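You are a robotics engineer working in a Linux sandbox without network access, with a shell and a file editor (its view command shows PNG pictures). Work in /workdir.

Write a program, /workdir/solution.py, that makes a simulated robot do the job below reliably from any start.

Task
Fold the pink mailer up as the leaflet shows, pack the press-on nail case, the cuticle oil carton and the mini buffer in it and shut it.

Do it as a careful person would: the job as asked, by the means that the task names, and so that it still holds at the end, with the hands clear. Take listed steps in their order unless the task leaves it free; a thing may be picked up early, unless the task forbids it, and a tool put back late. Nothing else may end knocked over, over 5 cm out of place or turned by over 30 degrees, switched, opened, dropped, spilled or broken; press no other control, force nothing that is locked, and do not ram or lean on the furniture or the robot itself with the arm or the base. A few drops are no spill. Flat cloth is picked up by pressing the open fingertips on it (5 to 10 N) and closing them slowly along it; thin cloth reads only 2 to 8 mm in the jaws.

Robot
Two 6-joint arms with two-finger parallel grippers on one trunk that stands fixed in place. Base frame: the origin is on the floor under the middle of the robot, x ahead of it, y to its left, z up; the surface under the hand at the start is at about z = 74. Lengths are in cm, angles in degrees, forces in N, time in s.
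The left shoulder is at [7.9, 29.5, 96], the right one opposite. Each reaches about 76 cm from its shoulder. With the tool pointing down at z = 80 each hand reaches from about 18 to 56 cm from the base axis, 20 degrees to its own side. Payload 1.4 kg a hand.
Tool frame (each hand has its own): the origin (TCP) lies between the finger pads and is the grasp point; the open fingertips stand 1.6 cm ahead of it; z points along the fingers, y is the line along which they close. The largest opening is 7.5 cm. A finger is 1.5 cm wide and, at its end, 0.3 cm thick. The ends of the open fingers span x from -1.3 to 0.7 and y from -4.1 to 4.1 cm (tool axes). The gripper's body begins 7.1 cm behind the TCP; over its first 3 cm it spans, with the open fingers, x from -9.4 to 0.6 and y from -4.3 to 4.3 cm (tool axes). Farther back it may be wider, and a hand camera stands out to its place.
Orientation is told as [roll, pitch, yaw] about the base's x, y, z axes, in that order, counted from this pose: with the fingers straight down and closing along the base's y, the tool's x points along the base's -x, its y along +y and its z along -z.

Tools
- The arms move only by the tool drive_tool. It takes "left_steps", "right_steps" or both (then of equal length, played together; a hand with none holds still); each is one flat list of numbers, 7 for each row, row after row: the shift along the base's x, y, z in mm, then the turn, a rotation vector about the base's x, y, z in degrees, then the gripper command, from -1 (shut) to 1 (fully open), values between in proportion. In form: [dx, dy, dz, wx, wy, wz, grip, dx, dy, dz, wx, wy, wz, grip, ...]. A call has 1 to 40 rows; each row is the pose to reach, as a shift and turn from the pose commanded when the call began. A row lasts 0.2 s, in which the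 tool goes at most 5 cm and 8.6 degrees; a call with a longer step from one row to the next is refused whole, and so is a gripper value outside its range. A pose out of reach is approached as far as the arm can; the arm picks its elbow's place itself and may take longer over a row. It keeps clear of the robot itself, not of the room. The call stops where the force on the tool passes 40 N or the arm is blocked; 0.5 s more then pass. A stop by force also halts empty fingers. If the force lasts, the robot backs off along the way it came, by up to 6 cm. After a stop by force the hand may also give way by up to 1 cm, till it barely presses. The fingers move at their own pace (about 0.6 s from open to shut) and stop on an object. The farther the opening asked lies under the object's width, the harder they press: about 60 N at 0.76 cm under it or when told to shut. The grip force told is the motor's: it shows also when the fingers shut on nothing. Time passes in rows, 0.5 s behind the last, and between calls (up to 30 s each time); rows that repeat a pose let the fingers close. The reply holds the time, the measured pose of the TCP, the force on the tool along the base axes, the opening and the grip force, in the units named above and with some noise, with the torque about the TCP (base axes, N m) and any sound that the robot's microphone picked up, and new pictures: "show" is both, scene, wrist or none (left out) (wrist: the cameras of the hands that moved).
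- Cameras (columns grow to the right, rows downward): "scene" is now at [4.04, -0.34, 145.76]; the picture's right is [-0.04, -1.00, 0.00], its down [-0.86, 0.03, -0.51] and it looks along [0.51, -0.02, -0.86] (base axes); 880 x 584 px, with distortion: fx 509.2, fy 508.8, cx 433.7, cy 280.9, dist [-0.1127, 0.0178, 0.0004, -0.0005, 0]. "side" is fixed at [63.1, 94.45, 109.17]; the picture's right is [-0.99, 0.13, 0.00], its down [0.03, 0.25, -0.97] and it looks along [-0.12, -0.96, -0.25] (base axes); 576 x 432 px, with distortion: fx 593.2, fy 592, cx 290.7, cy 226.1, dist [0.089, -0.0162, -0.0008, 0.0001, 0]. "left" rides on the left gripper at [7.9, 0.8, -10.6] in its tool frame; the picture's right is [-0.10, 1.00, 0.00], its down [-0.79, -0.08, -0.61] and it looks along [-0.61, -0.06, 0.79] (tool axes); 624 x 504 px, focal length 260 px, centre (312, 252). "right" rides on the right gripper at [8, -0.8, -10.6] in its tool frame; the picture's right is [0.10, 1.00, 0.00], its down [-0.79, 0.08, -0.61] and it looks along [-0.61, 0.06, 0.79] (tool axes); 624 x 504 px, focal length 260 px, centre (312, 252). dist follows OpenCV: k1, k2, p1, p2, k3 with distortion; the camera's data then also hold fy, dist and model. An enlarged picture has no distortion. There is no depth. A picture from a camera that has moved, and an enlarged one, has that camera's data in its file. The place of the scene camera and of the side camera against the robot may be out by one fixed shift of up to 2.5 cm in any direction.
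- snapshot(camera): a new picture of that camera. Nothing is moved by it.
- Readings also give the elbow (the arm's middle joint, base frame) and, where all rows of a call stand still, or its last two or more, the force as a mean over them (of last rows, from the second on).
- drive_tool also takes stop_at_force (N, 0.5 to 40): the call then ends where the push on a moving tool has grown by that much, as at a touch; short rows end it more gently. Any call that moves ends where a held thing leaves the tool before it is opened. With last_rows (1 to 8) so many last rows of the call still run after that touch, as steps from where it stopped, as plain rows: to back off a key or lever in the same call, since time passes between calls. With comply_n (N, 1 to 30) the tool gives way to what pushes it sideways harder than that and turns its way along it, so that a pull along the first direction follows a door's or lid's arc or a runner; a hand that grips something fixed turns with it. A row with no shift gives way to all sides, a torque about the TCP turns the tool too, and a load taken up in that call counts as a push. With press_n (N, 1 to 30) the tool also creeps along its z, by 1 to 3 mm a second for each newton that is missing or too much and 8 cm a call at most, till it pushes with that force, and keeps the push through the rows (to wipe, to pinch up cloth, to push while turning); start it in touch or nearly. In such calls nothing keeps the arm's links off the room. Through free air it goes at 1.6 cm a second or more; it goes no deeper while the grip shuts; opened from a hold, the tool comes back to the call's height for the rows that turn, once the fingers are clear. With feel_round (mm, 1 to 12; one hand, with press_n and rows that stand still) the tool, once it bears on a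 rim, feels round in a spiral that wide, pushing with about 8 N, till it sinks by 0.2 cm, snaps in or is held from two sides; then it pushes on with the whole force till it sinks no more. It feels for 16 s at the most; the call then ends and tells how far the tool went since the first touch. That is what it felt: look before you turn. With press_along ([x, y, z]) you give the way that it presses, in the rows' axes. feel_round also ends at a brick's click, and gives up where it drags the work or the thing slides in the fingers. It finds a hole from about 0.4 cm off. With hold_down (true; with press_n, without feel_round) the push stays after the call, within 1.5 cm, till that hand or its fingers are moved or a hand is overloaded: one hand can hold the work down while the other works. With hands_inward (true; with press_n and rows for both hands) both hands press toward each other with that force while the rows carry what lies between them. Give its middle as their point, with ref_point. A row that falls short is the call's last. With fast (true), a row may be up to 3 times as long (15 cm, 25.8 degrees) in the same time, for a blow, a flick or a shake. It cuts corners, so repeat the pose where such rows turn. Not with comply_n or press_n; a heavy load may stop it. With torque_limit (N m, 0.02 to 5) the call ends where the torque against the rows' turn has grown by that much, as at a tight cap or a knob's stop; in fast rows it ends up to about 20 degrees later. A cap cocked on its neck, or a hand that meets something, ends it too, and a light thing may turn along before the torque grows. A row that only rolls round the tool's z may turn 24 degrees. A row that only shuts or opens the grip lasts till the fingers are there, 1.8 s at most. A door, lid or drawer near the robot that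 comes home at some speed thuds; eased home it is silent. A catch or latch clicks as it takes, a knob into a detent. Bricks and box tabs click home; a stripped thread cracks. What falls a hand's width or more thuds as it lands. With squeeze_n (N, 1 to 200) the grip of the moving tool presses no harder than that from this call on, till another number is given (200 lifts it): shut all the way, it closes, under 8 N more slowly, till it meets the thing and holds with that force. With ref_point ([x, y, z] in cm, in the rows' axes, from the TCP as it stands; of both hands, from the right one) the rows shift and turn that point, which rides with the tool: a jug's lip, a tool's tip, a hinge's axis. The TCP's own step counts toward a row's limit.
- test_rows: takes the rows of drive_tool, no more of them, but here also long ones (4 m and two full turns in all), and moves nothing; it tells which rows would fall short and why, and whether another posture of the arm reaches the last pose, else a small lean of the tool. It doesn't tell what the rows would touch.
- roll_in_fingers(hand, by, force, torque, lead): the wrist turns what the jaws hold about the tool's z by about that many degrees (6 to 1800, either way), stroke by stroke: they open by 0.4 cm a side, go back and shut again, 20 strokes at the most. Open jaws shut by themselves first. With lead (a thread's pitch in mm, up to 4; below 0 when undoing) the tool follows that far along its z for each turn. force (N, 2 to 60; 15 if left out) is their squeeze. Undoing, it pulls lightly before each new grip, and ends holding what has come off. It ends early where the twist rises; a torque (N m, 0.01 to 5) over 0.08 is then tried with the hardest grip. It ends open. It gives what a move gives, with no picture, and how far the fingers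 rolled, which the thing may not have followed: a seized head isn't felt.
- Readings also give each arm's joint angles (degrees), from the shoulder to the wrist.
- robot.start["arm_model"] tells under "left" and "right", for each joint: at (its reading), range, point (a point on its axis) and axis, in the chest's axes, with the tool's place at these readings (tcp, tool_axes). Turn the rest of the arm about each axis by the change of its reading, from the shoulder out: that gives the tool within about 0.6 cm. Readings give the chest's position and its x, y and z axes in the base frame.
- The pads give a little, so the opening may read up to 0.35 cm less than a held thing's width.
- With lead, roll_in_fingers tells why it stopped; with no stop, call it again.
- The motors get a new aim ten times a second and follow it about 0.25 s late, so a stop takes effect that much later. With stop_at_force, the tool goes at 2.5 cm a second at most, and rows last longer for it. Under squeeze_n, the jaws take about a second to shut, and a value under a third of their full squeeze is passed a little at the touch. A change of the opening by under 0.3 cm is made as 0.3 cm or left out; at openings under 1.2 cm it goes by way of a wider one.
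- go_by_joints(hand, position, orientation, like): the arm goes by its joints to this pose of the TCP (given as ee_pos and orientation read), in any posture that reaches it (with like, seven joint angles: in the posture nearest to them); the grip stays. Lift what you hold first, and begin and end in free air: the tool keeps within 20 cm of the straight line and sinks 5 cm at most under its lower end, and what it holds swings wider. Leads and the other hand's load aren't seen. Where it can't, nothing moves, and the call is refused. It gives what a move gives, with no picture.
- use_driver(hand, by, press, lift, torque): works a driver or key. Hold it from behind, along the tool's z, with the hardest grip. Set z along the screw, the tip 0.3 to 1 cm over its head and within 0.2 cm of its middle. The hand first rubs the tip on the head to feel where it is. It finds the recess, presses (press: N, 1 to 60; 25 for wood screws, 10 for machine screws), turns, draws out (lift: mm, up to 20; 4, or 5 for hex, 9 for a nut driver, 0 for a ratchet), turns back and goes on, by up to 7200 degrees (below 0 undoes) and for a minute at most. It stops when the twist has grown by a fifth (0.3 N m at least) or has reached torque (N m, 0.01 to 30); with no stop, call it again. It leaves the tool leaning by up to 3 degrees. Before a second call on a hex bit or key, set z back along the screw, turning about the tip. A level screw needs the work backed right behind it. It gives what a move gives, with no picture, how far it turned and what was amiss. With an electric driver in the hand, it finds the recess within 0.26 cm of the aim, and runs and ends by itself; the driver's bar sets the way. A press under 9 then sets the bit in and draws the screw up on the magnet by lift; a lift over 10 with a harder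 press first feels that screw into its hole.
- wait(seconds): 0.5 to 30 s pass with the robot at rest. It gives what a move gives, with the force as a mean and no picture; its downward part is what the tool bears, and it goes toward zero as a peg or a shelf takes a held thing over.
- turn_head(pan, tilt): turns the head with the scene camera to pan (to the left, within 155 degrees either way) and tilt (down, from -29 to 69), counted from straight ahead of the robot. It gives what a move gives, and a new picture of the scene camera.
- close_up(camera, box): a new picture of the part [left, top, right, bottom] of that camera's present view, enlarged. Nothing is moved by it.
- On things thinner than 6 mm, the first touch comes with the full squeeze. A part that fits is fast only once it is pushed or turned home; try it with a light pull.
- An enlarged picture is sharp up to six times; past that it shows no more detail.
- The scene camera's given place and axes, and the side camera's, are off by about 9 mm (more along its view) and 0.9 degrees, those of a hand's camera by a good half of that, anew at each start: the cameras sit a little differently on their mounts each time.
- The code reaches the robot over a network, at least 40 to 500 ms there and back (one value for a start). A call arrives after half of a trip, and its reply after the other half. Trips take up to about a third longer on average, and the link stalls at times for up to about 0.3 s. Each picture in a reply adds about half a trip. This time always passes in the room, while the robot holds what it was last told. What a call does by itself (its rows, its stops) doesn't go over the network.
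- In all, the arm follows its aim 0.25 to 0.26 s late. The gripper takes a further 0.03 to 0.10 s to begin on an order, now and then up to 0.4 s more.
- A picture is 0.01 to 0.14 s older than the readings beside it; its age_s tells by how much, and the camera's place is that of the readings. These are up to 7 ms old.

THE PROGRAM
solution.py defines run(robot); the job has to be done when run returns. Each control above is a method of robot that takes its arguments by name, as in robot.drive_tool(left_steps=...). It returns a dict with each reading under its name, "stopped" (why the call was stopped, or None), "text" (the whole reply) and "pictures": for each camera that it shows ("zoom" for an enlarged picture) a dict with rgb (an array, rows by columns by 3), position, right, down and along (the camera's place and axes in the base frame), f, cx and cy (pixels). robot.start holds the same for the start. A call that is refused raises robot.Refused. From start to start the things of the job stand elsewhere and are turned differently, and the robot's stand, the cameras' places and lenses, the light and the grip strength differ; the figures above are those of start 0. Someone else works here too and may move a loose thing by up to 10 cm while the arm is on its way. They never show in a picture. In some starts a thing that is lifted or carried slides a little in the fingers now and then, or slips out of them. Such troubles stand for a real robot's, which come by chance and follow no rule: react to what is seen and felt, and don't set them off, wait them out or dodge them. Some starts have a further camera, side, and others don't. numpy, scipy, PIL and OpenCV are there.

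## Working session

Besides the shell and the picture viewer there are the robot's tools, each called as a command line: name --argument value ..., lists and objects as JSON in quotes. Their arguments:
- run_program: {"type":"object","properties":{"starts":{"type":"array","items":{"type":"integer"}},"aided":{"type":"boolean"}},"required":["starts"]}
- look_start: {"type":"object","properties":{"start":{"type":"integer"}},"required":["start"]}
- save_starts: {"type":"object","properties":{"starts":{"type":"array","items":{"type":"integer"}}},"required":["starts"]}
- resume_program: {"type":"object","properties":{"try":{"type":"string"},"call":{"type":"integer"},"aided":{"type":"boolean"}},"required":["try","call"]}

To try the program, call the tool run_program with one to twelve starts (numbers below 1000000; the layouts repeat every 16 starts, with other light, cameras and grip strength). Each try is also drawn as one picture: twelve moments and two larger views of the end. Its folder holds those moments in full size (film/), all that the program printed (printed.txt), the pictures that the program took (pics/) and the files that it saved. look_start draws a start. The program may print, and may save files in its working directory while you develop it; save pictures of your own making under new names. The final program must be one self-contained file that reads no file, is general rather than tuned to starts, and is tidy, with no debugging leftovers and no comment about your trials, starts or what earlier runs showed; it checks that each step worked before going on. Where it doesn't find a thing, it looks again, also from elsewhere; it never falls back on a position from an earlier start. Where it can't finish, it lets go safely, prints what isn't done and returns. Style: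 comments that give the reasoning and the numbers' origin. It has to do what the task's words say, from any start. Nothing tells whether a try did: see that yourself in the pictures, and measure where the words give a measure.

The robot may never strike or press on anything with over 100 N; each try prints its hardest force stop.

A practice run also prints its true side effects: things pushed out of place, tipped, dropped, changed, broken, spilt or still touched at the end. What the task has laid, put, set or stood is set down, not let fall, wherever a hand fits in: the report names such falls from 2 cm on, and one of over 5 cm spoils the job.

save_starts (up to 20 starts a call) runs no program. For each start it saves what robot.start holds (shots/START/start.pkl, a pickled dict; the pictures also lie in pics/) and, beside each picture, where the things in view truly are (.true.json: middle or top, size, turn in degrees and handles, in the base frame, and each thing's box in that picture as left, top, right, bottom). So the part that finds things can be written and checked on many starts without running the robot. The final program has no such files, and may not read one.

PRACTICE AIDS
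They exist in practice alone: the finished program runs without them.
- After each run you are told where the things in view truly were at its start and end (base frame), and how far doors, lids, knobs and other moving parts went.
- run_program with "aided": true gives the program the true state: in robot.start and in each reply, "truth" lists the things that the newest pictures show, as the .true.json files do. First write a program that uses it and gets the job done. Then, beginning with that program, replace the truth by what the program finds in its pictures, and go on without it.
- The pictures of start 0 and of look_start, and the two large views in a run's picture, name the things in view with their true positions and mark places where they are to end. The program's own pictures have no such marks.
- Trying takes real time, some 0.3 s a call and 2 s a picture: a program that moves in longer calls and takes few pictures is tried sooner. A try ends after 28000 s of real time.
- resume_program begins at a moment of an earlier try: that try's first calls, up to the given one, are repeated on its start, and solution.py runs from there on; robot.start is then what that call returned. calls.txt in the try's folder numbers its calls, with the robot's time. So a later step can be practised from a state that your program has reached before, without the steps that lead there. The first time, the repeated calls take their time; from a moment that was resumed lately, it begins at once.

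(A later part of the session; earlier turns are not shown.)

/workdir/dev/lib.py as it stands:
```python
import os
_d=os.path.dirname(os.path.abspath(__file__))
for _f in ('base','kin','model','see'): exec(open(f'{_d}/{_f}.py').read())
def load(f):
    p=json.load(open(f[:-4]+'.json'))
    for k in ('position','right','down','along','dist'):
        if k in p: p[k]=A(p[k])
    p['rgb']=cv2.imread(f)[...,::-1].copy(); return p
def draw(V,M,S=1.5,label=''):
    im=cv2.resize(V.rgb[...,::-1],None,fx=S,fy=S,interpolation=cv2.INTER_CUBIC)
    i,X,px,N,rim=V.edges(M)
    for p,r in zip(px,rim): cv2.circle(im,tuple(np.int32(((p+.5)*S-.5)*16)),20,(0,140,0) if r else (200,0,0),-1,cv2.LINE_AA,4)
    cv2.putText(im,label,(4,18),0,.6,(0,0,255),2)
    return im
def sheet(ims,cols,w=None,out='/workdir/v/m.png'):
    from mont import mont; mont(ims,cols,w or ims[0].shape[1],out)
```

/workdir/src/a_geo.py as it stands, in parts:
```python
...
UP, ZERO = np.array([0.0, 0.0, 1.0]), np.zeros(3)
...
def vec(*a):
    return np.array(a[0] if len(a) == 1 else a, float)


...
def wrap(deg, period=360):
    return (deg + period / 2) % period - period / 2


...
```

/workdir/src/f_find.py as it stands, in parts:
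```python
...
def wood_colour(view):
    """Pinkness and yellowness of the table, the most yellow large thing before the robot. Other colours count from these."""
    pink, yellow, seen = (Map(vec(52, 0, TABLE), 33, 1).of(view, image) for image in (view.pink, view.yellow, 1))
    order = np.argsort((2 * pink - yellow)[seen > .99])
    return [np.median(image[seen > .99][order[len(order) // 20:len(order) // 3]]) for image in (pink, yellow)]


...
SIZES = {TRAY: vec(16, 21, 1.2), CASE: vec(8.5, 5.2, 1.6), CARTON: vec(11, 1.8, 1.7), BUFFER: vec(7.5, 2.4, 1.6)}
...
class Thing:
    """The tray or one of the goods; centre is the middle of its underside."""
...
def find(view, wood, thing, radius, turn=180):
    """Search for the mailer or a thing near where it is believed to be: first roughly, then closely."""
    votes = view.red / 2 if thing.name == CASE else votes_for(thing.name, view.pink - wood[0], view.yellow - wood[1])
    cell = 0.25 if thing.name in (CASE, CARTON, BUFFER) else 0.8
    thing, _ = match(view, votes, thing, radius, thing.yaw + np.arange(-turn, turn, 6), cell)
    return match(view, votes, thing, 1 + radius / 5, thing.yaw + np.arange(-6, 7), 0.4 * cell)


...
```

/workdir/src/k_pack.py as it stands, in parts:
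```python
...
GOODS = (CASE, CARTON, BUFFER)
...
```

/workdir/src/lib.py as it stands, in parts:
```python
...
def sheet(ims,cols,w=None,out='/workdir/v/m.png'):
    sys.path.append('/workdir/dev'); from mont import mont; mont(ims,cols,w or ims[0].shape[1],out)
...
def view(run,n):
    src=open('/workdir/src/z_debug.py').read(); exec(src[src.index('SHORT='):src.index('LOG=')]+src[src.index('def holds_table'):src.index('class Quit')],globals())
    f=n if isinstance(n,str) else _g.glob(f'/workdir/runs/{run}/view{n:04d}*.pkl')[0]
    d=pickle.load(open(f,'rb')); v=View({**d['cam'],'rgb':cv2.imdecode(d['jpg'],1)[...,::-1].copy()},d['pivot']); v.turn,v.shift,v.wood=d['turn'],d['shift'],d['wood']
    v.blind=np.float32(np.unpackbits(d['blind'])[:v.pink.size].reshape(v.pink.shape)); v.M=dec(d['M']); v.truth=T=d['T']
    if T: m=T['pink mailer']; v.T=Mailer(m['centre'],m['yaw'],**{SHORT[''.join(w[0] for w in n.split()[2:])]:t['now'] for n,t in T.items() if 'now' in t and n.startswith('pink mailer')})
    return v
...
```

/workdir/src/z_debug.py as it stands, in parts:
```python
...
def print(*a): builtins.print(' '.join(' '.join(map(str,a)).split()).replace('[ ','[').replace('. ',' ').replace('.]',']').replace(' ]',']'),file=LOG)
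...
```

```bash
cd /workdir/src; cat i_bench.py; cat z_debug.py
```

```text
# ---------------------------------------------------------------- keeping track

GAZES = ((-3, 60), (-25, 62), (22, 58), (-3, 45))  # pan and tilt; the first shows all that the hands can reach
TIPPED = 21  # with its lid leaning back, the mailer may also come to rest on its tuck flap, rocked back this far


class Eyes:
    """The head's camera tells where things are. A hand's camera tells where that hand is among them."""

    def __init__(self, robot):
        self.rig, self.space = Rig(robot), Space()
        self.hands = self.rig.hands
        self.mailer = self.wood = self.gaze = self.head = None
        self.head_turn, self.head_shift = np.eye(3), np.zeros(3)
        self.woods = {name: wood_colour(View(robot.start['pictures'][name])) for name in HANDS}

    def balls(self, name, pad=0.0):
        hand = self.hands[name]
        X, r, _ = body(name, *hand.pose, hand.opening)
        return X, r + pad

    def head_view(self, around=None, gaze=None):
        """The whole scene in a direction, or a close-up around some points."""
        if around is None:
            picture = self.rig.picture('scene') if gaze == self.gaze else self.rig.call('turn_head', pan=gaze[0], tilt=gaze[1])['pictures']['scene']
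        else:
            px, size = project(self.head, around), self.head['rgb'].shape[1::-1]
            box = *np.clip(px.min(0) - 30, 0, np.subtract(size, 60)), *np.clip(px.max(0) + 30, 60, size)
            picture = self.rig.call('close_up', camera='scene', box=[int(a) for a in box])['pictures']['zoom']
        view = View(picture, None, [ball for name in HANDS for ball in zip(*self.balls(name, 1.0))])
        view.turn, view.shift = self.head_turn, self.head_shift
        plate = [(CHEST[1][0] + 0.3, y, CHEST[1][2]) for y in range(-45, 46, 5)] + [(0, y, CHEST[1][2]) for y in (45, -45)]
        cv2.fillPoly(view.blind, [np.int32(project(view.camera, vec(plate)))], 1)
        if around is None:
            self.gaze, self.head = gaze, view.camera
        return view

    def hand_view(self, name, load=()):
        hand, picture = self.hands[name], self.rig.picture(name)
        p, R = hand.raw
        if hand.opening > 6 and len(hand.mounts) < 7:
            hand.mounts += [d for d in [mount_error(picture, p, R, hand.opening)] if d is not None]
        place, turn = picture['position'] + R @ np.median(hand.mounts or [np.zeros(3)], 0), hand.pose[1] @ R.T
        picture = {**picture, 'position': hand.pose[0] + turn @ (place - p), **{k: turn @ picture[k] for k in ('right', 'down', 'along')}}
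        own = list(zip(*self.balls(name, 0.45)))[:len(BALLS) - 4]
        own += [(hand.pose[0] + hand.pose[1] @ point + UP, 1.8) for point in load]
        view = View(picture, hand.pose[0], own + list(zip(*self.balls(OTHER[name], 1.3))))
        # Many pictures show little but the mailer, so a camera keeps the most wooden colour that it has seen.
        self.woods[name] = min(self.woods[name], wood_colour(view), key=lambda wood: 2 * wood[0] - wood[1])
        return view

    def search(self, thing, view=None):
        """Find a thing near its last place or anywhere, turning the head if need be. Gives it and the view."""
        for gaze in GAZES:
            view = view or self.head_view(gaze=gaze)
            self.wood = self.wood or wood_colour(view)
            for radius, turn in ((13, 36), (42, 180)):
                found, score = find(view, self.wood, thing, radius, turn)
                if score > (0.36 if thing.name == CASE else 0.45) + 0.2 * (turn < 180):
                    return found, view
            view = None
        raise Failed(f'the {thing.name} is not to be seen')

    def make_out(self, view, mailer, creases):
        """Fit the mailer closely. If it has another shape than was thought, the rough search may have put it wrong."""
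        shapes = [with_angles(self.mailer, [(name, angle)]) for name, spread in creases.items() for angle in likely_angles(mailer, name, spread, 25)]
        found = [find(view, self.wood, state, 18, 48) for state in [mailer] + shapes]
        mailer = found[np.argmax([score + 0.04 * (k == 0) for k, (_, score) in enumerate(found)])][0]
        close, fits = self.head_view(mailer.rims()), []
        for base in (0, TIPPED):
            state = mailer if base == mailer.angle['base'] else find(view, self.wood, self.mailer.but(base=base), 18, 48)[0]
            state = refine([close], fit(close, state, place=1, yaw=3, **doubts(state, 5, **creases))[0], 6, **creases)
            state, share = fit(close, state, place=0.3, yaw=1, reach=1, **doubts(state, 3))
            fits.append((agreement(close, state) - base / 3, share, state))
            if share > 0.8 or mailer.angle['back'] < 40:
                break
        _, share, mailer = max(fits, key=lambda result: result[0])
        if share < 0.55:
            raise Failed('the mailer does not look as it should')
        return mailer

    def take_stock(self, **creases):
        """Find mailer, tray and table afresh. The head's camera is put where, on average, it agrees with the hands."""
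        fixes = np.vstack([hand.fixes for hand in self.hands.values()])
        offset = fixes.sum(0) / max(len(fixes), 1) * (1, 1, 0, 0, 0, 0)
        self.head_shift = self.head_shift - offset[:3]
        for hand in self.hands.values():
            hand.fixes, hand.shift = hand.fixes - offset, hand.shift - offset[:3]
        mailer, view = self.search(self.mailer or Mailer((45, -5), 0))
        if self.mailer is None:
            # The flat blank's size and shape tell the camera's height and tilt.
            mailer = fit(view, mailer, turn=0.6, shift=1.5, place=9, yaw=9)[0]
            self.head_turn, self.head_shift = view.turn, view.shift
        else:
            mailer = self.make_out(view, mailer, creases)
        self.mailer, tray = mailer.settled(), self.search(self.space.things.get(TRAY) or Thing(TRAY, vec(55, 5, TABLE), 0), view)[0]
        self.space.things[TRAY], self.space.table = tray, self.space.table or Table(view, self.wood, mailer, tray)
        self.space.table.map.middle -= offset[:3]

    def register(self, name, view, **creases):
        """Fit a hand's view to the mailer. If that takes more than a hand is ever off, the mailer has been moved."""
        def guesses():
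            yield np.eye(3), ZERO, 1
            seen = find(view, self.woods[name], self.mailer, 6, 12)[0]
            turn = rot(UP, self.mailer.yaw - seen.yaw)
            yield turn, self.mailer.centre - view.pivot - turn @ (seen.centre - view.pivot), 1
            for shift in (ZERO, *1.5 * arm_plane(np.arange(0, 360, 90))[0]):
                yield np.eye(3), shift, 1.4
        fits, hand = [], self.hands[name]
        for view.turn, view.shift, doubt in guesses():
            mailer, found = fit(view, self.mailer, turn=2.5 * doubt, shift=0.7 * doubt, reach=2.5 * doubt, **doubts(self.mailer, 2.5, **creases))
            fits.append((agreement(view, mailer), found, mailer, view.turn, view.shift))
            view.turn, view.shift = np.eye(3), ZERO
            if found > (0.8 if len(hand.fixes) else 0.9):
                break
        _, found, mailer, view.turn, view.shift = max(fits, key=lambda result: result[0])
        off = norm(view.shift + [hand.shift, hand.pose[0] - hand.raw[0]]).min()
        if found < 0.5 or off > (3.5 if len(hand.fixes) > 4 else 5.5):
            raise Failed(f'the {name} hand does not see the mailer where it was')
        return mailer

    def put_right(self, name, view):
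        self.hands[name].put_right(view.shift, view.turn)
        self.space.bias[name] = self.hands[name].bias

    def look(self, name, **creases):
        """Put a hand's pose right by what its camera shows of the mailer, and the creases that it is to work on."""
        view = self.hand_view(name, self.space.loads.get(name, ()))
        self.mailer = self.register(name, view, **creases).settled()
        self.put_right(name, view)
        return view

    def measure(self, name, **creases):
        """See with two cameras what has become of the creases that a hand has worked on."""
        head, view = self.head_view(self.mailer.rims()), self.hand_view(name)
        mailer, found = fit(head, self.mailer, place=0.7, yaw=2.5, **creases)
        if found < 0.8 and self.held:
            # The work may have turned the mailer round the hand that holds it.
            pivot = self.hands[self.held.hand].pose[0]
            turned = [self.mailer.moved(pivot + rot(UP, by) @ (self.mailer.centre - pivot), self.mailer.yaw + by) for by in (-13, -6, 6, 13)]
            fits = [(mailer, found)] + [fit(head, state, place=0.7, yaw=2.5, **creases) for state in turned]
            mailer, found = fits[np.argmax([agreement(head, state) - 3 * (k > 0) for k, (state, _) in enumerate(fits)])]
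        if found > 0.6:
            self.mailer = self.mailer.moved(mailer.centre, mailer.yaw)
        mailer = refine([head, view], self.register(name, view, **creases), 2.5, **creases)
        self.mailer = fit(view, mailer, turn=1, shift=0.3, reach=1, **doubts(mailer, 2.5))[0].settled()
        self.put_right(name, view)


class Bench(Eyes):
    """Both hands at the mailer: getting about, holding it, and sliding it to where they can work on it."""

    held = None

    def travel(self, name, p, R, jaws=None):
        """Go to a pose through free air. With no jaws given, the grip stays as it is."""
        hand = self.hands[name]
        if norm(p - hand.aim[0]) > 15 or norm(rotvec(R @ hand.aim[1].T)) > 45:
            hand.forget_posture()
        slim = None if jaws is None else min(jaws, hand.jaws)
        for _ in range(2):
            poses, room = self.space.route(name, hand.aim, (p, R), hand.opening if slim is None else slim, self.mailer, self.balls(OTHER[name]))
            if room > -0.3:
                self.rig.move(name, [Step(*pose, slim) for pose in poses] + [Step(jaws=jaws)], stride=3.5)
                hand.check_aim()
                return
            if not self.held or self.held.hand == name:
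                self.park(OTHER[name])
        raise Cramped(f'the {name} hand found no free way')

    def park(self, name):
        hand = self.hands[name]
        if norm(hand.aim[0] - PARKED[name][0]) > 6:
            if self.mailer:
                poses, _ = self.space.route(name, hand.aim, PARKED[name], hand.jaws, self.mailer, self.balls(OTHER[name]))
            else:
                poses = zip(*fk(name, np.linspace(hand.joints, ik(name, *PARKED[name])[0], 12)))
            self.rig.move(name, [Step(*pose) for pose in poses] + [Step(jaws=WIDE)], stride=3.5, squeeze_n=200)
            hand.check_aim()

    def clear_view(self):
        self.let_go()
        for name in sorted(HANDS, key=lambda name: -self.hands[name].pose[0][2]):
            self.park(name)

    def survey(self, **creases):
        """Look at everything with the hands out of the way. A mailer that has rocked back is set on its base again."""
        self.clear_view()
        self.take_stock(**creases)
        if self.mailer.angle['base']:
            self.hold(self.plan([RIGHTING], []))
            self.mailer = self.mailer.but(base=0)
            self.clear_view()
            self.take_stock(**creases)

    def approach(self, plan):
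        """Bring a hand to the first step of a plan. Its jaws stay open until its camera's mount is known."""
        step = plan.steps(self.mailer)[0]
        self.travel(plan.hand, step.p, step.R, WIDE if len(self.hands[plan.hand].mounts) < 3 else step.jaws)

    def touch_down(self, name, over, pressing):
        """Meet a surface at 2 cm a second, for a faster touch is a blow, and then press."""
        self.rig.move(name, [over])
        self.rig.move(name, [pressing._replace(push=-6 * UP)], stride=0.4)
        # If it has met the surface early, the stiff arm would press far too hard.
        hand = self.hands[name]
        p, R = hand.pose
        hand.shift = hand.shift + np.clip((hand.aim[0] - p) @ R[:, 2], 0, 1) * R[:, 2]
        self.rig.move(name, [pressing], stride=0.8)

    def feel(self, name, level, most):
        """A fingertip that presses on something tells its own height better than the camera does."""
        hand = self.hands[name]
        p, R = hand.pose
        error = level - (p + fingertip(R, hand.opening, -UP) - corner_drop(R))[2]
        hand.shift = hand.shift + np.clip(error, -most, most) * UP
        return error

    def grip(self, plan, name):
        """Close on a panel. Gives the rest of the plan's steps for the spot and the turn at which the jaws did close."""
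        rig, hand, steps = self.rig, self.hands[plan.hand], plan.steps(self.mailer)
        rig.move(hand.name, steps[:2], stride=1.5)
        rig.settle(hand.name, steps[1])
        rig.go(hand.name, jaws=0)
        (p, R), (Q, t) = hand.pose, steps[2].mailer.frame(name)
        if norm(p - steps[1].p) > 2 or hand.opening < CARD / 3:
            raise Failed('the jaws did not get over the card')
        return list(plan.way.steps(self.mailer, Q.T @ R, ((p + TIP * R[:, 2] - t) @ Q)[:2]))[2:]

    def hold(self, plan, look=True):
        self.approach(plan)
        if not plan.way.pinched:
            if look:
                self.look(plan.hand)
            steps = plan.steps(self.mailer)
            self.touch_down(plan.hand, *steps[1:3])
            self.rig.move(plan.hand, steps[3:], stride=1.5)
        else:
            self.look(plan.hand, **{plan.way.pinched: 4})
            steps = self.grip(plan, plan.way.pinched)
            self.rig.move(plan.hand, steps[1:], stride=1.0)
        self.held, self.mailer = plan, steps[-1].mailer

    def lean_back(self, angle):
        """The hand that holds a back ear turns the back wall to an angle."""
        hand, by = self.hands[self.held.hand], angle - self.mailer.angle['back']
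        (p, R), Q, pivot = hand.aim, rot(self.mailer.u, by), self.mailer.crease('back')[0]
        self.rig.go(hand.name, pivot + Q @ (p - pivot), Q @ R, push=hand.push, stride=1)
        self.mailer = self.mailer.but(back=angle)

    def let_go(self):
        if self.held:
            if self.held.way is AT_EAR and not self.mailer.stands('L'):
                self.lean_back(64)  # where it would spring to
            name, pinched, self.held = self.held.hand, self.held.way.pinched, None
            p, R = self.hands[name].pose
            if pinched:
                self.rig.move(name, [Step(p, R), Step(jaws=3)], rest=3)
                self.rig.go(name, p - 6 * R[:, 2])
            else:
                self.rig.move(name, [Step(p + 0.5 * UP, R), Step(p + 4 * UP)])

    def back_off(self):
        """Whatever the hands were about: ease the push, open the jaws, and draw the fingers out along their length."""
        holder, self.held, self.space.loads = self.held and self.held.hand, None, {}
        for name in sorted(HANDS, key=lambda name: name == holder):
            hand = self.hands[name]
            if self.mailer and hand.pose[0][2] < TABLE + 26:
                # Bent card springs back and takes the soft hand along, so the aim follows it twice.
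                for step in (lambda p, R: Step(), Step, Step, lambda p, R: Step(jaws=WIDE if p[2] > TABLE + 9 else max(hand.opening + 1, 3), push=hand.push),
                             lambda p, R: Step(p - 7 * R[:, 2]), lambda p, R: Step(p + max(3, TABLE + 16 - p[2]) * UP)):
                    with suppress(Failed):
                        self.rig.move(name, [step(*hand.pose)], stride=1.2, rest=2)

    def plan(self, ways, holds):
        plan = choose(self.space, self.mailer, ways, holds, self.held)
        if not plan or plan.room < 0:
            raise Cramped('the hands have no room')
        return plan

    def prepare(self, ways, holds):
        """Choose how to do a piece of work, hold the mailer for it, and bring the working hand over its start."""
        plan = self.plan(ways, holds)
        old, new = self.held, plan.hold
        if not (old and new and (old.way, old.i, old.hand) == (new.way, new.i, new.hand)):
            self.let_go()
            self.park(plan.hand if new else OTHER[plan.hand])
            if new:
                self.hold(new)
        self.approach(plan)
        return plan

    def stand(self, home, works, inertia=0.5):
        """Slide the mailer to a place near home where the hands have room for these works, unless it is at one."""
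        for inertia in (inertia, 1.2):
            goal = best_stand(self.space, self.mailer, home, works, inertia)[1]
            for near in (0.8, 2, 3):
                if apart(goal.pose, self.mailer.pose) > near:
                    plan = plan_slide(self.space, self.mailer, goal)
                    self.let_go()
                    self.park(OTHER[plan.hand])
                    self.hold(plan)
                    self.survey()
            if goal is self.mailer:
                return


import pickle, time, zlib, base64, traceback, builtins
np.set_printoptions(precision=1, suppress=True, linewidth=200)
RESUME=None; STOP_AT=None; MAX_TIME=9000; K0=None; WATCH=None
SHORT={'fw':'front','bw':'back','lfe':'fearL','rfe':'fearR','lbe':'bearL','rbe':'bearR','low':'outerL','row':'outerR','lwt':'topL','rwt':'topR','liw':'innerL','riw':'innerR','l':'lid','llw':'wingL','rlw':'wingR','tf':'tuck'}
LOG=open('log.txt','w',buffering=1)
def print(*a): builtins.print(' '.join(' '.join(map(str,a)).split()).replace('[ ','[').replace('. ',' ').replace('.]',']').replace(' ]',']'),file=LOG)
class Spy:
    def __init__(s,robot):
        s._r=robot; s.n=0; s.T={}; s.start=robot.start; s.Refused=robot.Refused; s.take(robot.start); s.t=0
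    def take(s,r):
        for t in r.get('truth',[]): s.T[t['name']]=t
        s.g={h:r.get(h+'_grasp_force') for h in HANDS} if 'left_grasp_force' in r else s.__dict__.get('g',{})
        s.t=r.get('t',0) or s.__dict__.get('t',0)
    def __getattr__(s,k):
        f=getattr(s._r,k)
        def call(**kw):
            s.n+=1; r=f(**kw); s.take(r)
            ex=' / '.join(l for l in r['text'].split('\n') if not l.startswith(('t:','left_','right_','chest','head pan','left joints allow','right joints allow','picture','truth','stops so far')) and l.strip())
            if ex and k=='drive_tool': print(' >>',s.n,ex[:150])
            return r
        return call
def holds_table():
    return {**{k:v for k,v in globals().items() if isinstance(v,Way)},**{k+n:w for k,v in globals().items() if isinstance(v,dict) and k.isupper() for n,w in v.items() if isinstance(w,Way)},**{f'BOX{n}':w for n,w in enumerate(ON_BOX)}}
def enc(o):
    if isinstance(o,Way): return ('#way',[k for k,v in holds_table().items() if v is o][0])
    if type(o).__name__ in ('Hand','Space','Table','Map','Thing','Mailer','Plan'): return ('#obj',type(o).__name__,enc(o.__dict__))
    if isinstance(o,dict): return {k:enc(v) for k,v in o.items()}
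    if isinstance(o,np.ndarray) and o.size>9999: return ('#zero',o.shape) if o.ndim==3 else o.round(1).clip(-30,30)
    return o
def dec(o):
    if isinstance(o,dict): return {k:dec(v) for k,v in o.items()}
    if isinstance(o,tuple) and o and isinstance(o[0],str):
        if o[0]=='#way': return holds_table()[o[1]]
        if o[0]=='#zero': return np.zeros(o[1],np.uint8)
        if o[0]=='#obj': c=globals()[o[1]]; x=c.__new__(c); x.__dict__.update(dec(o[2])); return x.but() if o[1]=='Mailer' else x
    return o
class Quit(Exception): pass
class J(Job):
    def __init__(s,robot):
        st=pickle.loads(zlib.decompress(base64.b64decode(RESUME))) if RESUME and robot.start.get('t',1)>0 else None
        if st: robot.start.update({h+k:v for h in HANDS for k,v in (('_ee_pos',(30,0,90)),('_orientation',(0,0,0)),('_opening',0),('_ft_force',(0,0,0))) if h+k not in robot.start})
        if st: robot.start['pictures']={h:dict(rgb=np.full((99,99,3),128,np.uint8),position=vec(50,0,130),along=-UP,right=vec(0,-1,0),down=vec(-1,0,0),f=50,cx=50,cy=50) for h in HANDS}
        s.spy=Spy(robot); super().__init__(s.spy); s.marks={}; s.old={}; s.t0=time.time(); s.k=0; s.k0=0
        if st:
            s.spy.n=st['n']; s.spy.T={**st['T'],**s.spy.T}; s.k0=K0 or st['k']; d=dec(st['job'])
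            for h in HANDS:
                H=s.hands[h]; H.__dict__.update(d['hands'][h].__dict__)
                if len(H.causes)!=6*len(H.fixes): H.fixes=H.fixes[:0]; H.readings=ik(h,*H.raw)[0]
            s.space.__dict__.update(d['space'].__dict__); s.__dict__.update({k:v for k,v in d.items() if k not in ('hands','space')})
            if s.mailer: s.old=dict(s.mailer.angle)
        f0=s.rig.follow
        def follow(name,steps,*a,**kw):
            n=s.spy.n; M=f0(name,steps,*a,**kw); k=[k for k in PANELS if abs(steps[0].mailer.angle[k]-steps[-1].mailer.angle[k])>1]
            if s.spy.T: s.rig.picture(name)
            print(f' {n}-{s.spy.n} follow',*[f'{c} {M.angle[c]:.0f}/{s.true().angle[c]:.0f}' for c in k],s.hands[name].force@M.R,s.changes()); return M
        s.rig.follow=follow; m0=s.rig.move; TR=open('trace.txt','w',buffering=1)
        def move(name,steps,*a,**kw):
            try: m0(name,steps,*a,**kw)
            finally:
                h,M=s.hands[name],s.mailer; ex=''
                if WATCH and WATCH(s,name): s.rig.picture(name); ex=s.changes()
                if M: builtins.print(' '.join(f"{s.spy.n} {name[0]} tip{M.local(h.pose[0]+TIP*h.pose[1][:,2])} lag{(h.aim[0]-h.pose[0])@M.R} {(rotvec(h.aim[1]@h.pose[1].T)@M.R).round()} push{(h.push@M.R).round()} F{(h.force@M.R).round()} o{h.opening} g{s.spy.g.get(name)} {ex}".split()).replace('[ ','[').replace('. ',' ').replace('.]',']').replace(' ]',']'),file=TR)
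        s.rig.move=move
    def true(s):
        T=s.spy.T
        if not T: return s.mailer
        m=T['pink mailer']
        return Mailer(m['centre'],m['yaw'],**{SHORT[''.join(w[0] for w in n.split()[2:])]:t['now'] for n,t in T.items() if 'now' in t and n.startswith('pink mailer')})
    def changes(s):
        M=s.true(); now={**M.angle,'x':M.centre[0]*3,'y':M.centre[1]*3,'yaw':M.yaw}; d={k:v for k,v in now.items() if abs(v-s.old.get(k,0))>2}; s.old.update(d); t=s.spy.T and s.spy.T['pink mailer']['tilt']
        return '{'+' '.join([f'{k}={v/3:.1f}' if k in 'xy' else f'{k}={v:.0f}' for k,v in d.items()]+[f'TILT {t}']*bool(t))+'}' if d or t else ''
    def errors(s,creases=()):
        T,M=s.true(),s.mailer; e=M.centre-T.centre
        return ' '.join([f'{k}~{M.angle[k]:.0f}/{T.angle[k]:.0f}' for k in PANELS if k in creases or abs(M.angle[k]-T.angle[k])>6+6*(k[:3] in('top','inn'))]+[f'd{e[:2]}{wrap(M.yaw-T.yaw):.0f}',s.changes()])
    def draw(s,view,M,tag=''):
        im=view.rgb[...,::-1].copy(); im[view.blind>0]=im[view.blind>0]*.7
        i,X,px,N,rim,*_=view.edges(M)
        for p,r in zip(px,rim): cv2.circle(im,tuple(np.int32(p*16)),20,(0,140,0) if r else (200,0,0),-1,cv2.LINE_AA,4)
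        for t in s.space.things.values():
            if (unit(t.corners()-view.camera['position'])@view.camera['along']).min()>.3:
                for p in project(view.camera,t.corners()): cv2.circle(im,tuple(np.int32(p*16)),30,(0,0,255),-1,cv2.LINE_AA,4)
        cv2.imwrite(f'fit{s.spy.n:04d}{tag}.jpg',im)
    def keep(s,view,tag):
        pickle.dump(dict(cam={k:v for k,v in view.given.items() if k!='rgb'},jpg=cv2.imencode('.jpg',view.rgb[...,::-1],[1,97])[1],blind=np.packbits(view.blind>0),pivot=view.pivot,turn=view.turn,shift=view.shift,
            M=enc(s.mailer),T=s.spy.T,wood=s.wood),open(f'view{s.spy.n:04d}{tag}.pkl','wb')); s.views[tag[0]=='h']=view; return view
    views={}
    def hand_view(s,name,*a): return s.keep(super().hand_view(name,*a),name[0])
    def head_view(s,*a,**k): return s.keep(super().head_view(*a,**k),'h')
    def seen(s,f,name,creases):
        h=s.hands[name]; a=h.pose[0]
        try: return getattr(super(),f)(name,**creases)
        finally:
            s.draw(s.views[0],s.mailer)
            if f=='measure': s.draw(s.views[1],s.mailer,'h')
            print(f' {s.spy.n} {f} {name[0]} by{norm(h.pose[0]-a):.1f} {h.pose[0]-h.raw[0]}{rotvec(h.pose[1]@h.raw[1].T).round()}',s.errors(creases))
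    def look(s,name,**creases): return s.seen('look',name,creases)
    def measure(s,name,**creases): s.seen('measure',name,creases)
    def take_stock(s,**creases):
        super().take_stock(**creases); s.draw(s.views[1],s.mailer,'h'); print(f' {s.spy.n} stock',s.errors(creases))
    def tell(s,t):
        T=s.spy.T; n=t.name
        return f"{n.split()[-1]}{s.mailer.local(t.centre)}{wrap(t.yaw-s.mailer.yaw,180):.0f}"+(f" true{s.true().local(T[n]['centre']-t.size*UP/2)}{wrap(T[n]['yaw']-s.true().yaw,180):.0f} t{T[n]['tilt']}" if n in T else '')
    def find_goods(s):
        super().find_goods(); s.draw(s.views[1],s.mailer,'h'); print(f' {s.spy.n} goods',*map(s.tell,s.space.things.values()))
    def look_in(s,name):
        try: t=super().look_in(name); print(f' {s.spy.n} look_in',s.tell(t),name in s.packed); return t
        finally: s.draw(s.views[0],s.mailer)
    def in_hand(s,name,thing,*a):
        r=super().in_hand(name,thing,*a); print(f' {s.spy.n} in_hand',(r.centre-thing.centre)@thing.R); return r
    def look_at(s,name,thing,radius):
        h=s.hands[name]; a=h.shift; r=super().look_at(name,thing,radius); print(f' {s.spy.n} look_at {r} by{norm(h.shift-a):.1f} {h.shift}{rotvec(h.turn).round()}'); return r
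    def feel(s,name,level,most):
        e=super().feel(name,level,most); print(f' {s.spy.n} feel {e:.2f}'); return e
    def hold(s,plan,**k):
        a=s.mailer.pose; b=plan.steps(s.mailer)[-1].mailer.pose
        if apart(a,b)>.1: print(f'{s.spy.n} SLIDE',a,b,plan.way.spot[plan.i],plan.way.pinched or plan.steps(s.mailer)[-1].jaws)
        return super().hold(plan,**k)
    def grip(s,plan,name):
        r=super().grip(plan,name); print(f' {s.spy.n} grip {name} {s.hands[plan.hand].opening}'); return r
    def plan(s,ways,holds):
        plan=super().plan(ways,holds); M=s.mailer
        def say(pl):
            R=M.R.T@pl.steps(M)[-1].R; return f'{pl.hand[0]} {pl.way.spot[pl.i]} z{R[:,2]} x{R[:,0]}'
        print(f'{s.spy.n} PLAN {plan.way.steps.__qualname__.split(".")[0]} {plan.room:.1f}',say(plan),'| '+say(plan.hold) if plan.hold else ''); return plan
    def finish(s,stage):
        s.k+=1
        if s.k<s.k0: return []
        if STOP_AT and STOP_AT in stage[0][0]: s.mark(stage[0][0]); raise Quit
        return super().finish(stage)
    def attempt(s,text,work,creases):
        s.mark(text)
        if time.time()-s.t0>MAX_TIME: raise Quit
        super().attempt(text,work,creases)
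    def mark(s,tag):
        job={k:v for k,v in s.__dict__.items() if k not in ('spy','rig','marks','old','t0','k','k0')}
        s.marks[s.spy.n]=base64.b64encode(zlib.compress(pickle.dumps(dict(n=s.spy.n,T=s.spy.T,k=s.k,job=enc(job)))))
        pickle.dump(s.marks,open('state.pkl','wb')); print(f'== {s.spy.n} {tag} ({time.time()-s.t0:.0f}s, t={s.spy.t:.0f})'); s.last=tag
def run(robot):
    j=J(robot)
    try: j.do()
    except Quit: pass
    except Exception: print('CRASH',traceback.format_exc()[-700:])
    builtins.print(open('log.txt').read().splitlines()[-1][-300:])
```

```bash
cd /workdir/src; ./lg 134_start56 480 575 | cut -c1-260; ls ../runs/134_start56 | grep -E 'view0(48|49|5[0-7])' | tr '\n' ' '; cat lib.py
```

```text
483 stock front~90/90 back~90/89 lid~-63/-55 outerR~90/90 {back=89 topR=80 innerR=99}
== 483 pack the press-on nail case 2666s
487 stock lid~-62/-55 
497 goods tray[-15.2 24 0]-7 carton[-11.6 22 0.4]58 true[-12.2 22.6 0.4]58 t0
497 PLAN look_in 2.5 l [0 0] z[0 0 -1] x[-0.5 0.9 0]
Trying to pack the press-on nail case: the press-on nail case is not to be seen.
511 stock lid~-62/-55 wingL~98/90 
== 511 pack the press-on nail case 2737s
515 stock lid~-62/-55 
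525 goods tray[-14.8 24 0]-7 carton[-11.6 21.9 0.4]58 true[-12.2 22.6 0.4]58 t0
525 PLAN look_in 2.5 l [0 0] z[0 0 -1] x[-0.5 0.9 0]
527 look_in case[4.2 -5.1 0.3]88 true[-5.8 16.2 0.4]58 t0 True
== 527 pack the cuticle oil carton 2780s
532 stock lid~-62/-55 
538 goods tray[-15 24 0]-7 carton[-11.6 22 0.4]58 true[-12.2 22.6 0.4]58 t0
538 PLAN pick_and_put 1.0 l [15.8 16 1.5 -2.9 180] z[0.5 -0.2 -0.8] x[-0.9 -0.1 -0.5]
540 look_at True 0.9
542 look_at True 0.3
552 in_hand [0.5 0.3 0]
560 PLAN look_in 2.5 l [0 0] z[0 0 -1] x[-0.5 0.9 0]
562 look_in carton[1.8 -2.6 0.3]-1 true[2 -2.5 0.3]2 t0 True
== 562 pack the mini buffer 2868s
565 stock lid~-62/-55 
569 goods tray[-14.6 22.7 0]-12
569 PLAN look_in 2.5 l [0 0] z[0 0 -1] x[-0.5 0.9 0]
571 look_in buffer[9.7 -3.7 0.3]-54 true[-16.9 25.6 0.4]58 t0 True
== 571 bend the tuck flap 2897s
572 SLIDE [37 -6.1 -89.8] [37 -3 -150] [4 -8.6] front
574 look r 0.6 front~90/90 
view0480h.pkl view0481h.pkl view0482h.pkl view0483h.pkl view0484h.pkl view0485h.pkl view0486h.pkl view0487h.pkl view0488h.pkl view0489h.pkl view0490h.pkl view0491h.pkl view0492h.pkl view0493h.pkl view0494h.pkl view0495h.pkl view0496h.pkl view0497h.pkl view0499l.pkl view0508h.pkl view0509h.pkl view0510h.pkl view0511h.pkl view0512h.pkl view0513h.pkl view0514h.pkl view0515h.pkl view0516h.pkl view0517h.pkl view0518h.pkl view0519h.pkl view0520h.pkl view0521h.pkl view0522h.pkl view0523h.pkl view0524h.pkl view0525h.pkl view0527l.pkl view0529h.pkl view0530h.pkl view0531h.pkl view0532h.pkl view0533h.pkl view0534h.pkl view0535h.pkl view0536h.pkl view0537h.pkl view0538h.pkl view0540l.pkl view0542l.pkl view0551l.pkl view0552l.pkl view0562l.pkl view0564h.pkl view0565h.pkl view0566h.pkl view0567h.pkl view0568h.pkl view0569h.pkl view0571l.pkl view0574r.pkl import glob as _g, json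, os, sys, time, pickle
for _f in sorted(_g.glob('/workdir/src/[a-p]_*.py')): exec(compile(open(_f).read(), _f, 'exec'))
np.set_printoptions(precision=2, suppress=True, linewidth=200)
def load(f):
    p=json.load(open(f[:-4]+'.json'))
    for k in ('position','right','down','along','dist'):
        if k in p: p[k]=vec(p[k])
    p['rgb']=cv2.imread(f)[...,::-1].copy(); return p
def sheet(ims,cols,w=None,out='/workdir/v/m.png'):
    sys.path.append('/workdir/dev'); from mont import mont; mont(ims,cols,w or ims[0].shape[1],out)
def why(S,M,way,top=3,hands=HANDS):
    steps=list(way.steps(M,way.turn,way.spot))
    for h in hands:
        rows=[]
        for i in range(len(way.turn)):
            c={}
            for k,st in enumerate(steps):
                X,r,m=body(h,st.p[i],st.R[i],st.jaws); q=ik(h,st.p[i],st.R[i])[0]; lim=np.minimum(q-RANGES[:,0],RANGES[:,1]-q)
                d={('J%d'%(lim.argmin()+1) if lim.min()<=m+1e-6 else 'reach'):((m-3)/5,'')}
                off=np.maximum(CHEST[0]-X,X-CHEST[1])
                G={'chest':norm(np.maximum(off,0))+np.minimum(off.max(-1),0),'table':X[:,2]-TABLE+way.allowance('table')}
                G.update({'thing%d'%n:t.gap(X) for n,t in enumerate([S.table,*S.things.values()])})
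                G.update({n:(st.mailer.gap(n,X)+way.allowance(n)-r)*WORTH+r for n in PANELS if st.mailer.outline(n)[:,2].max()>TABLE+.5})
                for n,g in G.items(): b=(g-r).argmin(); d[n]=((g-r)[b],str(BALLS[b,:3].round()).replace('. ',' ') if b<len(BALLS) else 'arm')
                for n,(v,b) in d.items():
                    if n not in c or v<c[n][0]: c[n]=(v,k,b)
            w=sorted(c.items(),key=lambda e:e[1][0])[:3]; rows.append((w[0][1][0],i,w))
        for v,i,w in sorted(rows,key=lambda e:-e[0])[:top]:
            R=M.R.T@steps[1].R[i]; print('  ',h[0],i,'z',R[:,2].round(1),'x',R[:,0].round(1),way.spot[i],*[f'{n} {a:.1f}@{k}{b}' for n,(a,k,b) in w])
def top(p,z=74):
    X,Y=np.meshgrid(np.arange(105,10,-1/2),np.arange(62,-72,-1/2),indexing='ij')
    m=project(p,np.stack([X,Y,0*X+z],-1).reshape(-1,3)).reshape(*X.shape,2)
    return lambda im:cv2.remap(im,np.float32(m),None,1)
def shot(s,cam='scene',run=102): return load(sorted(_g.glob(f'/workdir/runs/{run}_start{s}/pics/*{cam}.png'))[-1])
def truth(s): return {t['name']:t for t in json.load(open(f'/workdir/shots/{s}/pics/000_scene.true.json'))['things']}
SET=(0,1,2,3,4,5,6,7,8,11,12,14)
def headview(p):
    v=View(p); cv2.fillPoly(v.blind,[np.int32(project(p,vec([(18,y,85.4) for y in range(-45,46,5)]+[(0,45,85.4),(0,-45,85.4)])))],1); return v
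def survey(s):
    v=headview(shot(s)); w=v.wood=wood_colour(v); M,q=find(v,w,Mailer((45,-5),0),40); M,f=fit(v,M,turn=.6,shift=1.5,place=9,yaw=9)
    tray,qt=find(v,w,Thing(TRAY,vec(55,5,TABLE),0),40,90); return v,M,tray,Table(v,w,M,tray),(q,f,qt)

def state(run,n):
    import zlib,base64
    src=open('/workdir/src/z_debug.py').read(); exec(src[src.index('def holds_table'):src.index('class Quit')],globals())
    st=pickle.loads(zlib.decompress(base64.b64decode(pickle.load(open(f'/workdir/runs/{run}/state.pkl','rb'))[n])))
    j=Job.__new__(Job); j.__dict__.update(dec(st['job'])); return j
def view(run,n):
    src=open('/workdir/src/z_debug.py').read(); exec(src[src.index('SHORT='):src.index('LOG=')]+src[src.index('def holds_table'):src.index('class Quit')],globals())
    f=n if isinstance(n,str) else _g.glob(f'/workdir/runs/{run}/view{n:04d}*.pkl')[0]
    d=pickle.load(open(f,'rb')); v=View({**d['cam'],'rgb':cv2.imdecode(d['jpg'],1)[...,::-1].copy()},d['pivot']); v.turn,v.shift,v.wood=d['turn'],d['shift'],d['wood']
    v.blind=np.float32(np.unpackbits(d['blind'])[:v.pink.size].reshape(v.pink.shape)); v.M=dec(d['M']); v.truth=T=d['T']
    if T: m=T['pink mailer']; v.T=Mailer(m['centre'],m['yaw'],**{SHORT[''.join(w[0] for w in n.split()[2:])]:t['now'] for n,t in T.items() if 'now' in t and n.startswith('pink mailer')})
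    return v
def draw(v,M):
    im=v.rgb[...,::-1].copy(); im[v.blind>0]=im[v.blind>0]*.7; i,X,px,N,rim,*_=v.edges(M)
    for p,r in zip(px,rim): cv2.circle(im,tuple(np.int32(p*16)),20,(0,140,0) if r else (200,0,0),-1,cv2.LINE_AA,4)
    return im
def tabim(v,tab):
    im=np.uint8(np.dstack([tab.map.of(v,v.rgb[...,k]) for k in (2,1,0)])); im[tab.free<0,2]=255; im[tab.inside<0]//=2; return im[::-1,::-1][20:215].copy()
_state=state
def state(run,n):
    j=_state(run,n); j.space.__dict__.setdefault('bias',{h:np.zeros(6) for h in HANDS}); j.space.__dict__.setdefault('cramped',[]); return j
```

```bash
cd /workdir/src; cat > t.py <<'E'
from lib import *
ims=[view('134_start56',n).rgb[...,::-1].copy() for n in (486,488,527,540,562,571)]
sheet(ims,2,700)
for n in (486,488):
    v=view('134_start56',n); print(v.wood, wood_colour(v), v.rgb.shape)
    T=v.truth
    for name in GOODS:
        t=Thing(name,vec(T[name]['centre'])-SIZES[name]*UP/2,T[name]['yaw'])
        if v.rgb.shape[1]==880:
            f,s=find(v,v.wood,t,13,180); print(name,(f.centre-t.centre),wrap(f.yaw-t.yaw,180),s)
E
python3 t.py
```

```text
[np.float32(-0.1199404), np.float32(0.28414357)] [np.float32(-0.0937061), np.float32(0.32215345)] (584, 880, 3)
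press-on nail case [1.1 6.4 0. ] -59.0 0.1807509974859379
cuticle oil carton [-1.9 -0.1  0. ] 3.0 0.6209584043644093
mini buffer [-1.9  -0.35  0.  ] 0.0 0.41601376396638373
[np.float32(-0.1199404), np.float32(0.28414357)] [np.float32(-0.101305306), np.float32(0.32075715)] (584, 880, 3)
press-on nail case [-8.25 -0.4   0.  ] -57.0 0.17515579691639652
cuticle oil carton [ 0.7  -0.35  0.  ] 0.0 0.7315015907640811
mini buffer [ 0.65 -0.4   0.  ] 0.0 0.35474898082238654
```

View /workdir/v/m.png

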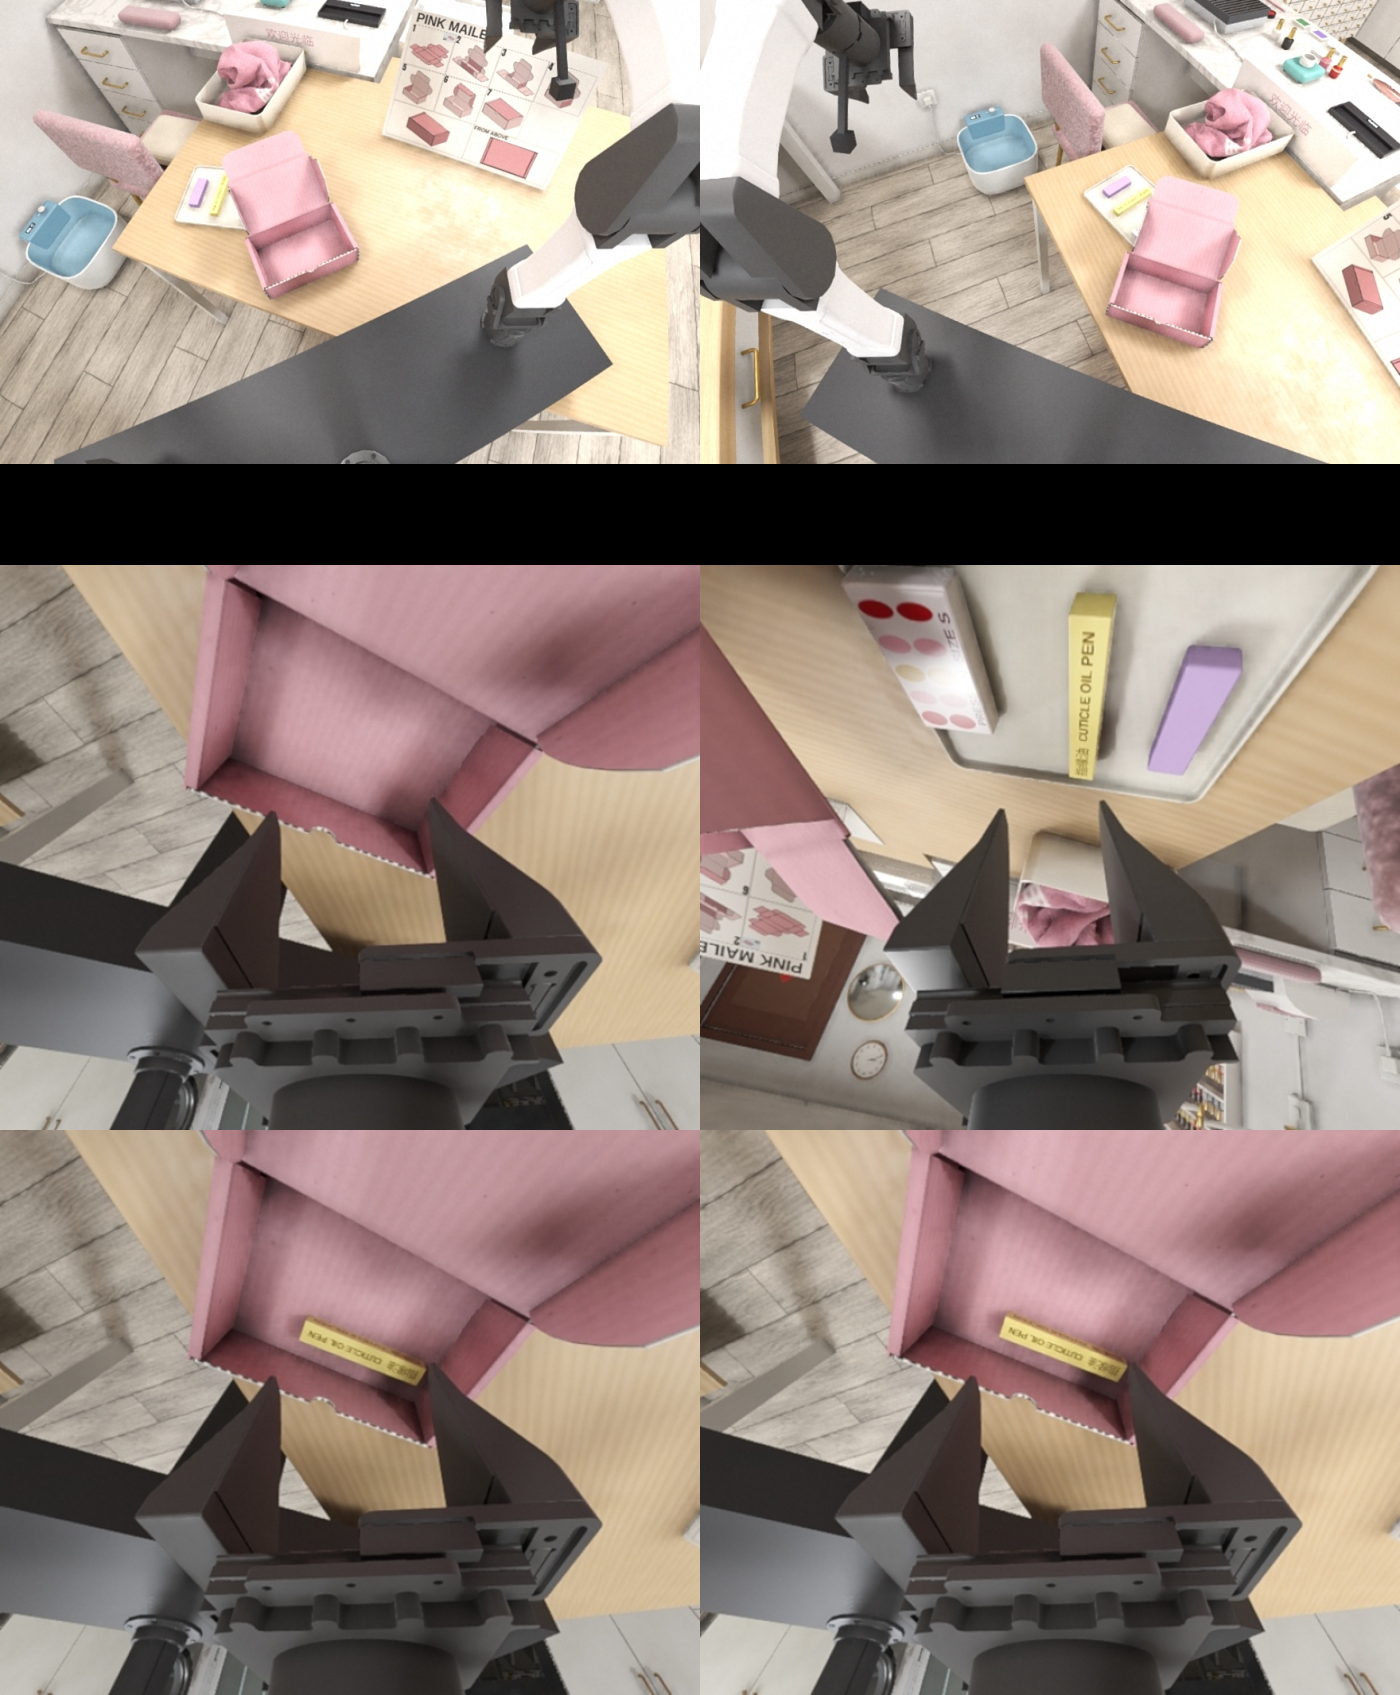

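```bash
cd /workdir/src; sed -n 1,75p e_see.py; ls -d ../runs/1[12-3][0-9]_start* | awk -F/ '{print $3}' | cut -d_ -f1 | uniq -c | tr '\n' ' '
```

```text
# ---------------------------------------------------------------- seeing the mailer

def edge_samples(pitch=0.7):
    """Points along the blank's cut edges and creases: panel's number, place, direction, and the way that a cut faces."""
    rows = []
    for k, (name, (parent, crease, out, outline)) in enumerate(PANELS.items()):
        for a, b in zip(vec(outline), np.roll(outline, -1, 0)):
            def along(point, way):
                return abs((a - point) @ way) + abs((b - point) @ way) < 0.02
            if not any(child[0] == name and along(*child[1:3]) for child in PANELS.values()):
                n, facing = max(1, round(norm(b - a) / pitch)), unit(b - a)[::-1] * (-1, 1)
                facing *= 0 if parent and along(crease, out) else np.sign((a - np.mean(outline, 0)) @ facing)
                rows += [(k, *(a + (b - a) * (i + .5) / n), *unit(b - a), *facing) for i in range(n)]
    return vec(rows)


def carried_by(name):
    return {name}.union(*[carried_by(child) for child, panel in PANELS.items() if panel[0] == name])


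SAMPLES = edge_samples()
MOVES_WITH = {name: np.isin(SAMPLES[:, 0], [list(PANELS).index(n) for n in carried_by(name)]) for name in PANELS}


def card_depth(mailer, eye, X):
    """Where the rays from the eye through X first meet card, as a share of the way to X (inf: nowhere)."""
    first = np.full(len(X), np.inf)
    for name, (N, offset) in SIDES.items():
        R, t = mailer.frame(name)
        start, rays = (eye - t) @ R, (X - eye) @ R
        k = (np.sign(start[2]) * CARD / 2 - start[2]) / (rays[:, 2] + 1e-9)
        hit = (k > 0) & ((start[:2] + k[:, None] * rays[:, :2]) @ N > offset).all(1)
        first = np.where(hit, np.minimum(first, k), first)
    return first


def colours(rgb, blur=0.9):
    """Pinkness, yellowness and lightness. As logarithms they change by a mere constant with light and colour cast."""
    r, g, b = np.moveaxis(np.log(cv2.GaussianBlur(rgb.astype(np.float32), (0, 0), blur) + 12), -1, 0)
    return r + b - 2 * g, r - b, (r + g + b) / 3


# The model's edges as a camera sees them: number of the sample, place, pixel, normal in the picture (off the card),
# whether it is on the outline, how wide its cut face looks in cm, and its share where several lie on one spot.
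Edges = namedtuple('Edges', 'i X px N rim cut share')


class View:
    """A picture made ready for fitting. turn (about the pivot) and shift put its camera's place right."""

    def __init__(self, picture, pivot=None, balls=()):
        self.given, self.rgb = picture, picture['rgb']
        self.pivot = picture['position'] if pivot is None else pivot
        self.turn, self.shift = np.eye(3), np.zeros(3)
        self.pink, self.yellow, self.light = colours(self.rgb)
        self.red, self.blind = (self.pink + self.yellow) / 2, np.zeros_like(self.pink)
        ring = np.outer(cos(np.arange(0, 360, 30)), picture['right']) + np.outer(sin(np.arange(0, 360, 30)), picture['down'])
        for X, r in balls:
            ray = X - picture['position']
            if ray @ picture['along'] > max(0.45 * norm(ray), r):
                cv2.fillConvexPoly(self.blind, np.int32(project(picture, X + 1.15 * r * ring)), 1)

    @property
    def camera(self):
        return {**self.given, 'position': self.pivot + self.turn @ (self.given['position'] - self.pivot) + self.shift,
                **{k: self.turn @ self.given[k] for k in ('right', 'down', 'along')}}

    def scale(self, X):
        """Pixels to the centimetre."""
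        cam = self.camera
        return cam['f'] / np.median((X - cam['position']) @ cam['along'])

    def edges(self, mailer):
        cam = self.camera
        eye, (X, T, out) = cam['position'], np.zeros((3, len(SAMPLES), 3))
      1 110       8 111       1 112       1 113       1 114       1 115       1 116       1 117       1 118      12 119       1 120       1 121       1 122       1 123      12 124      12 125       1 126       1 127       1 128       1 129      12 130       1 131       1 132       1 133      12 134 
```

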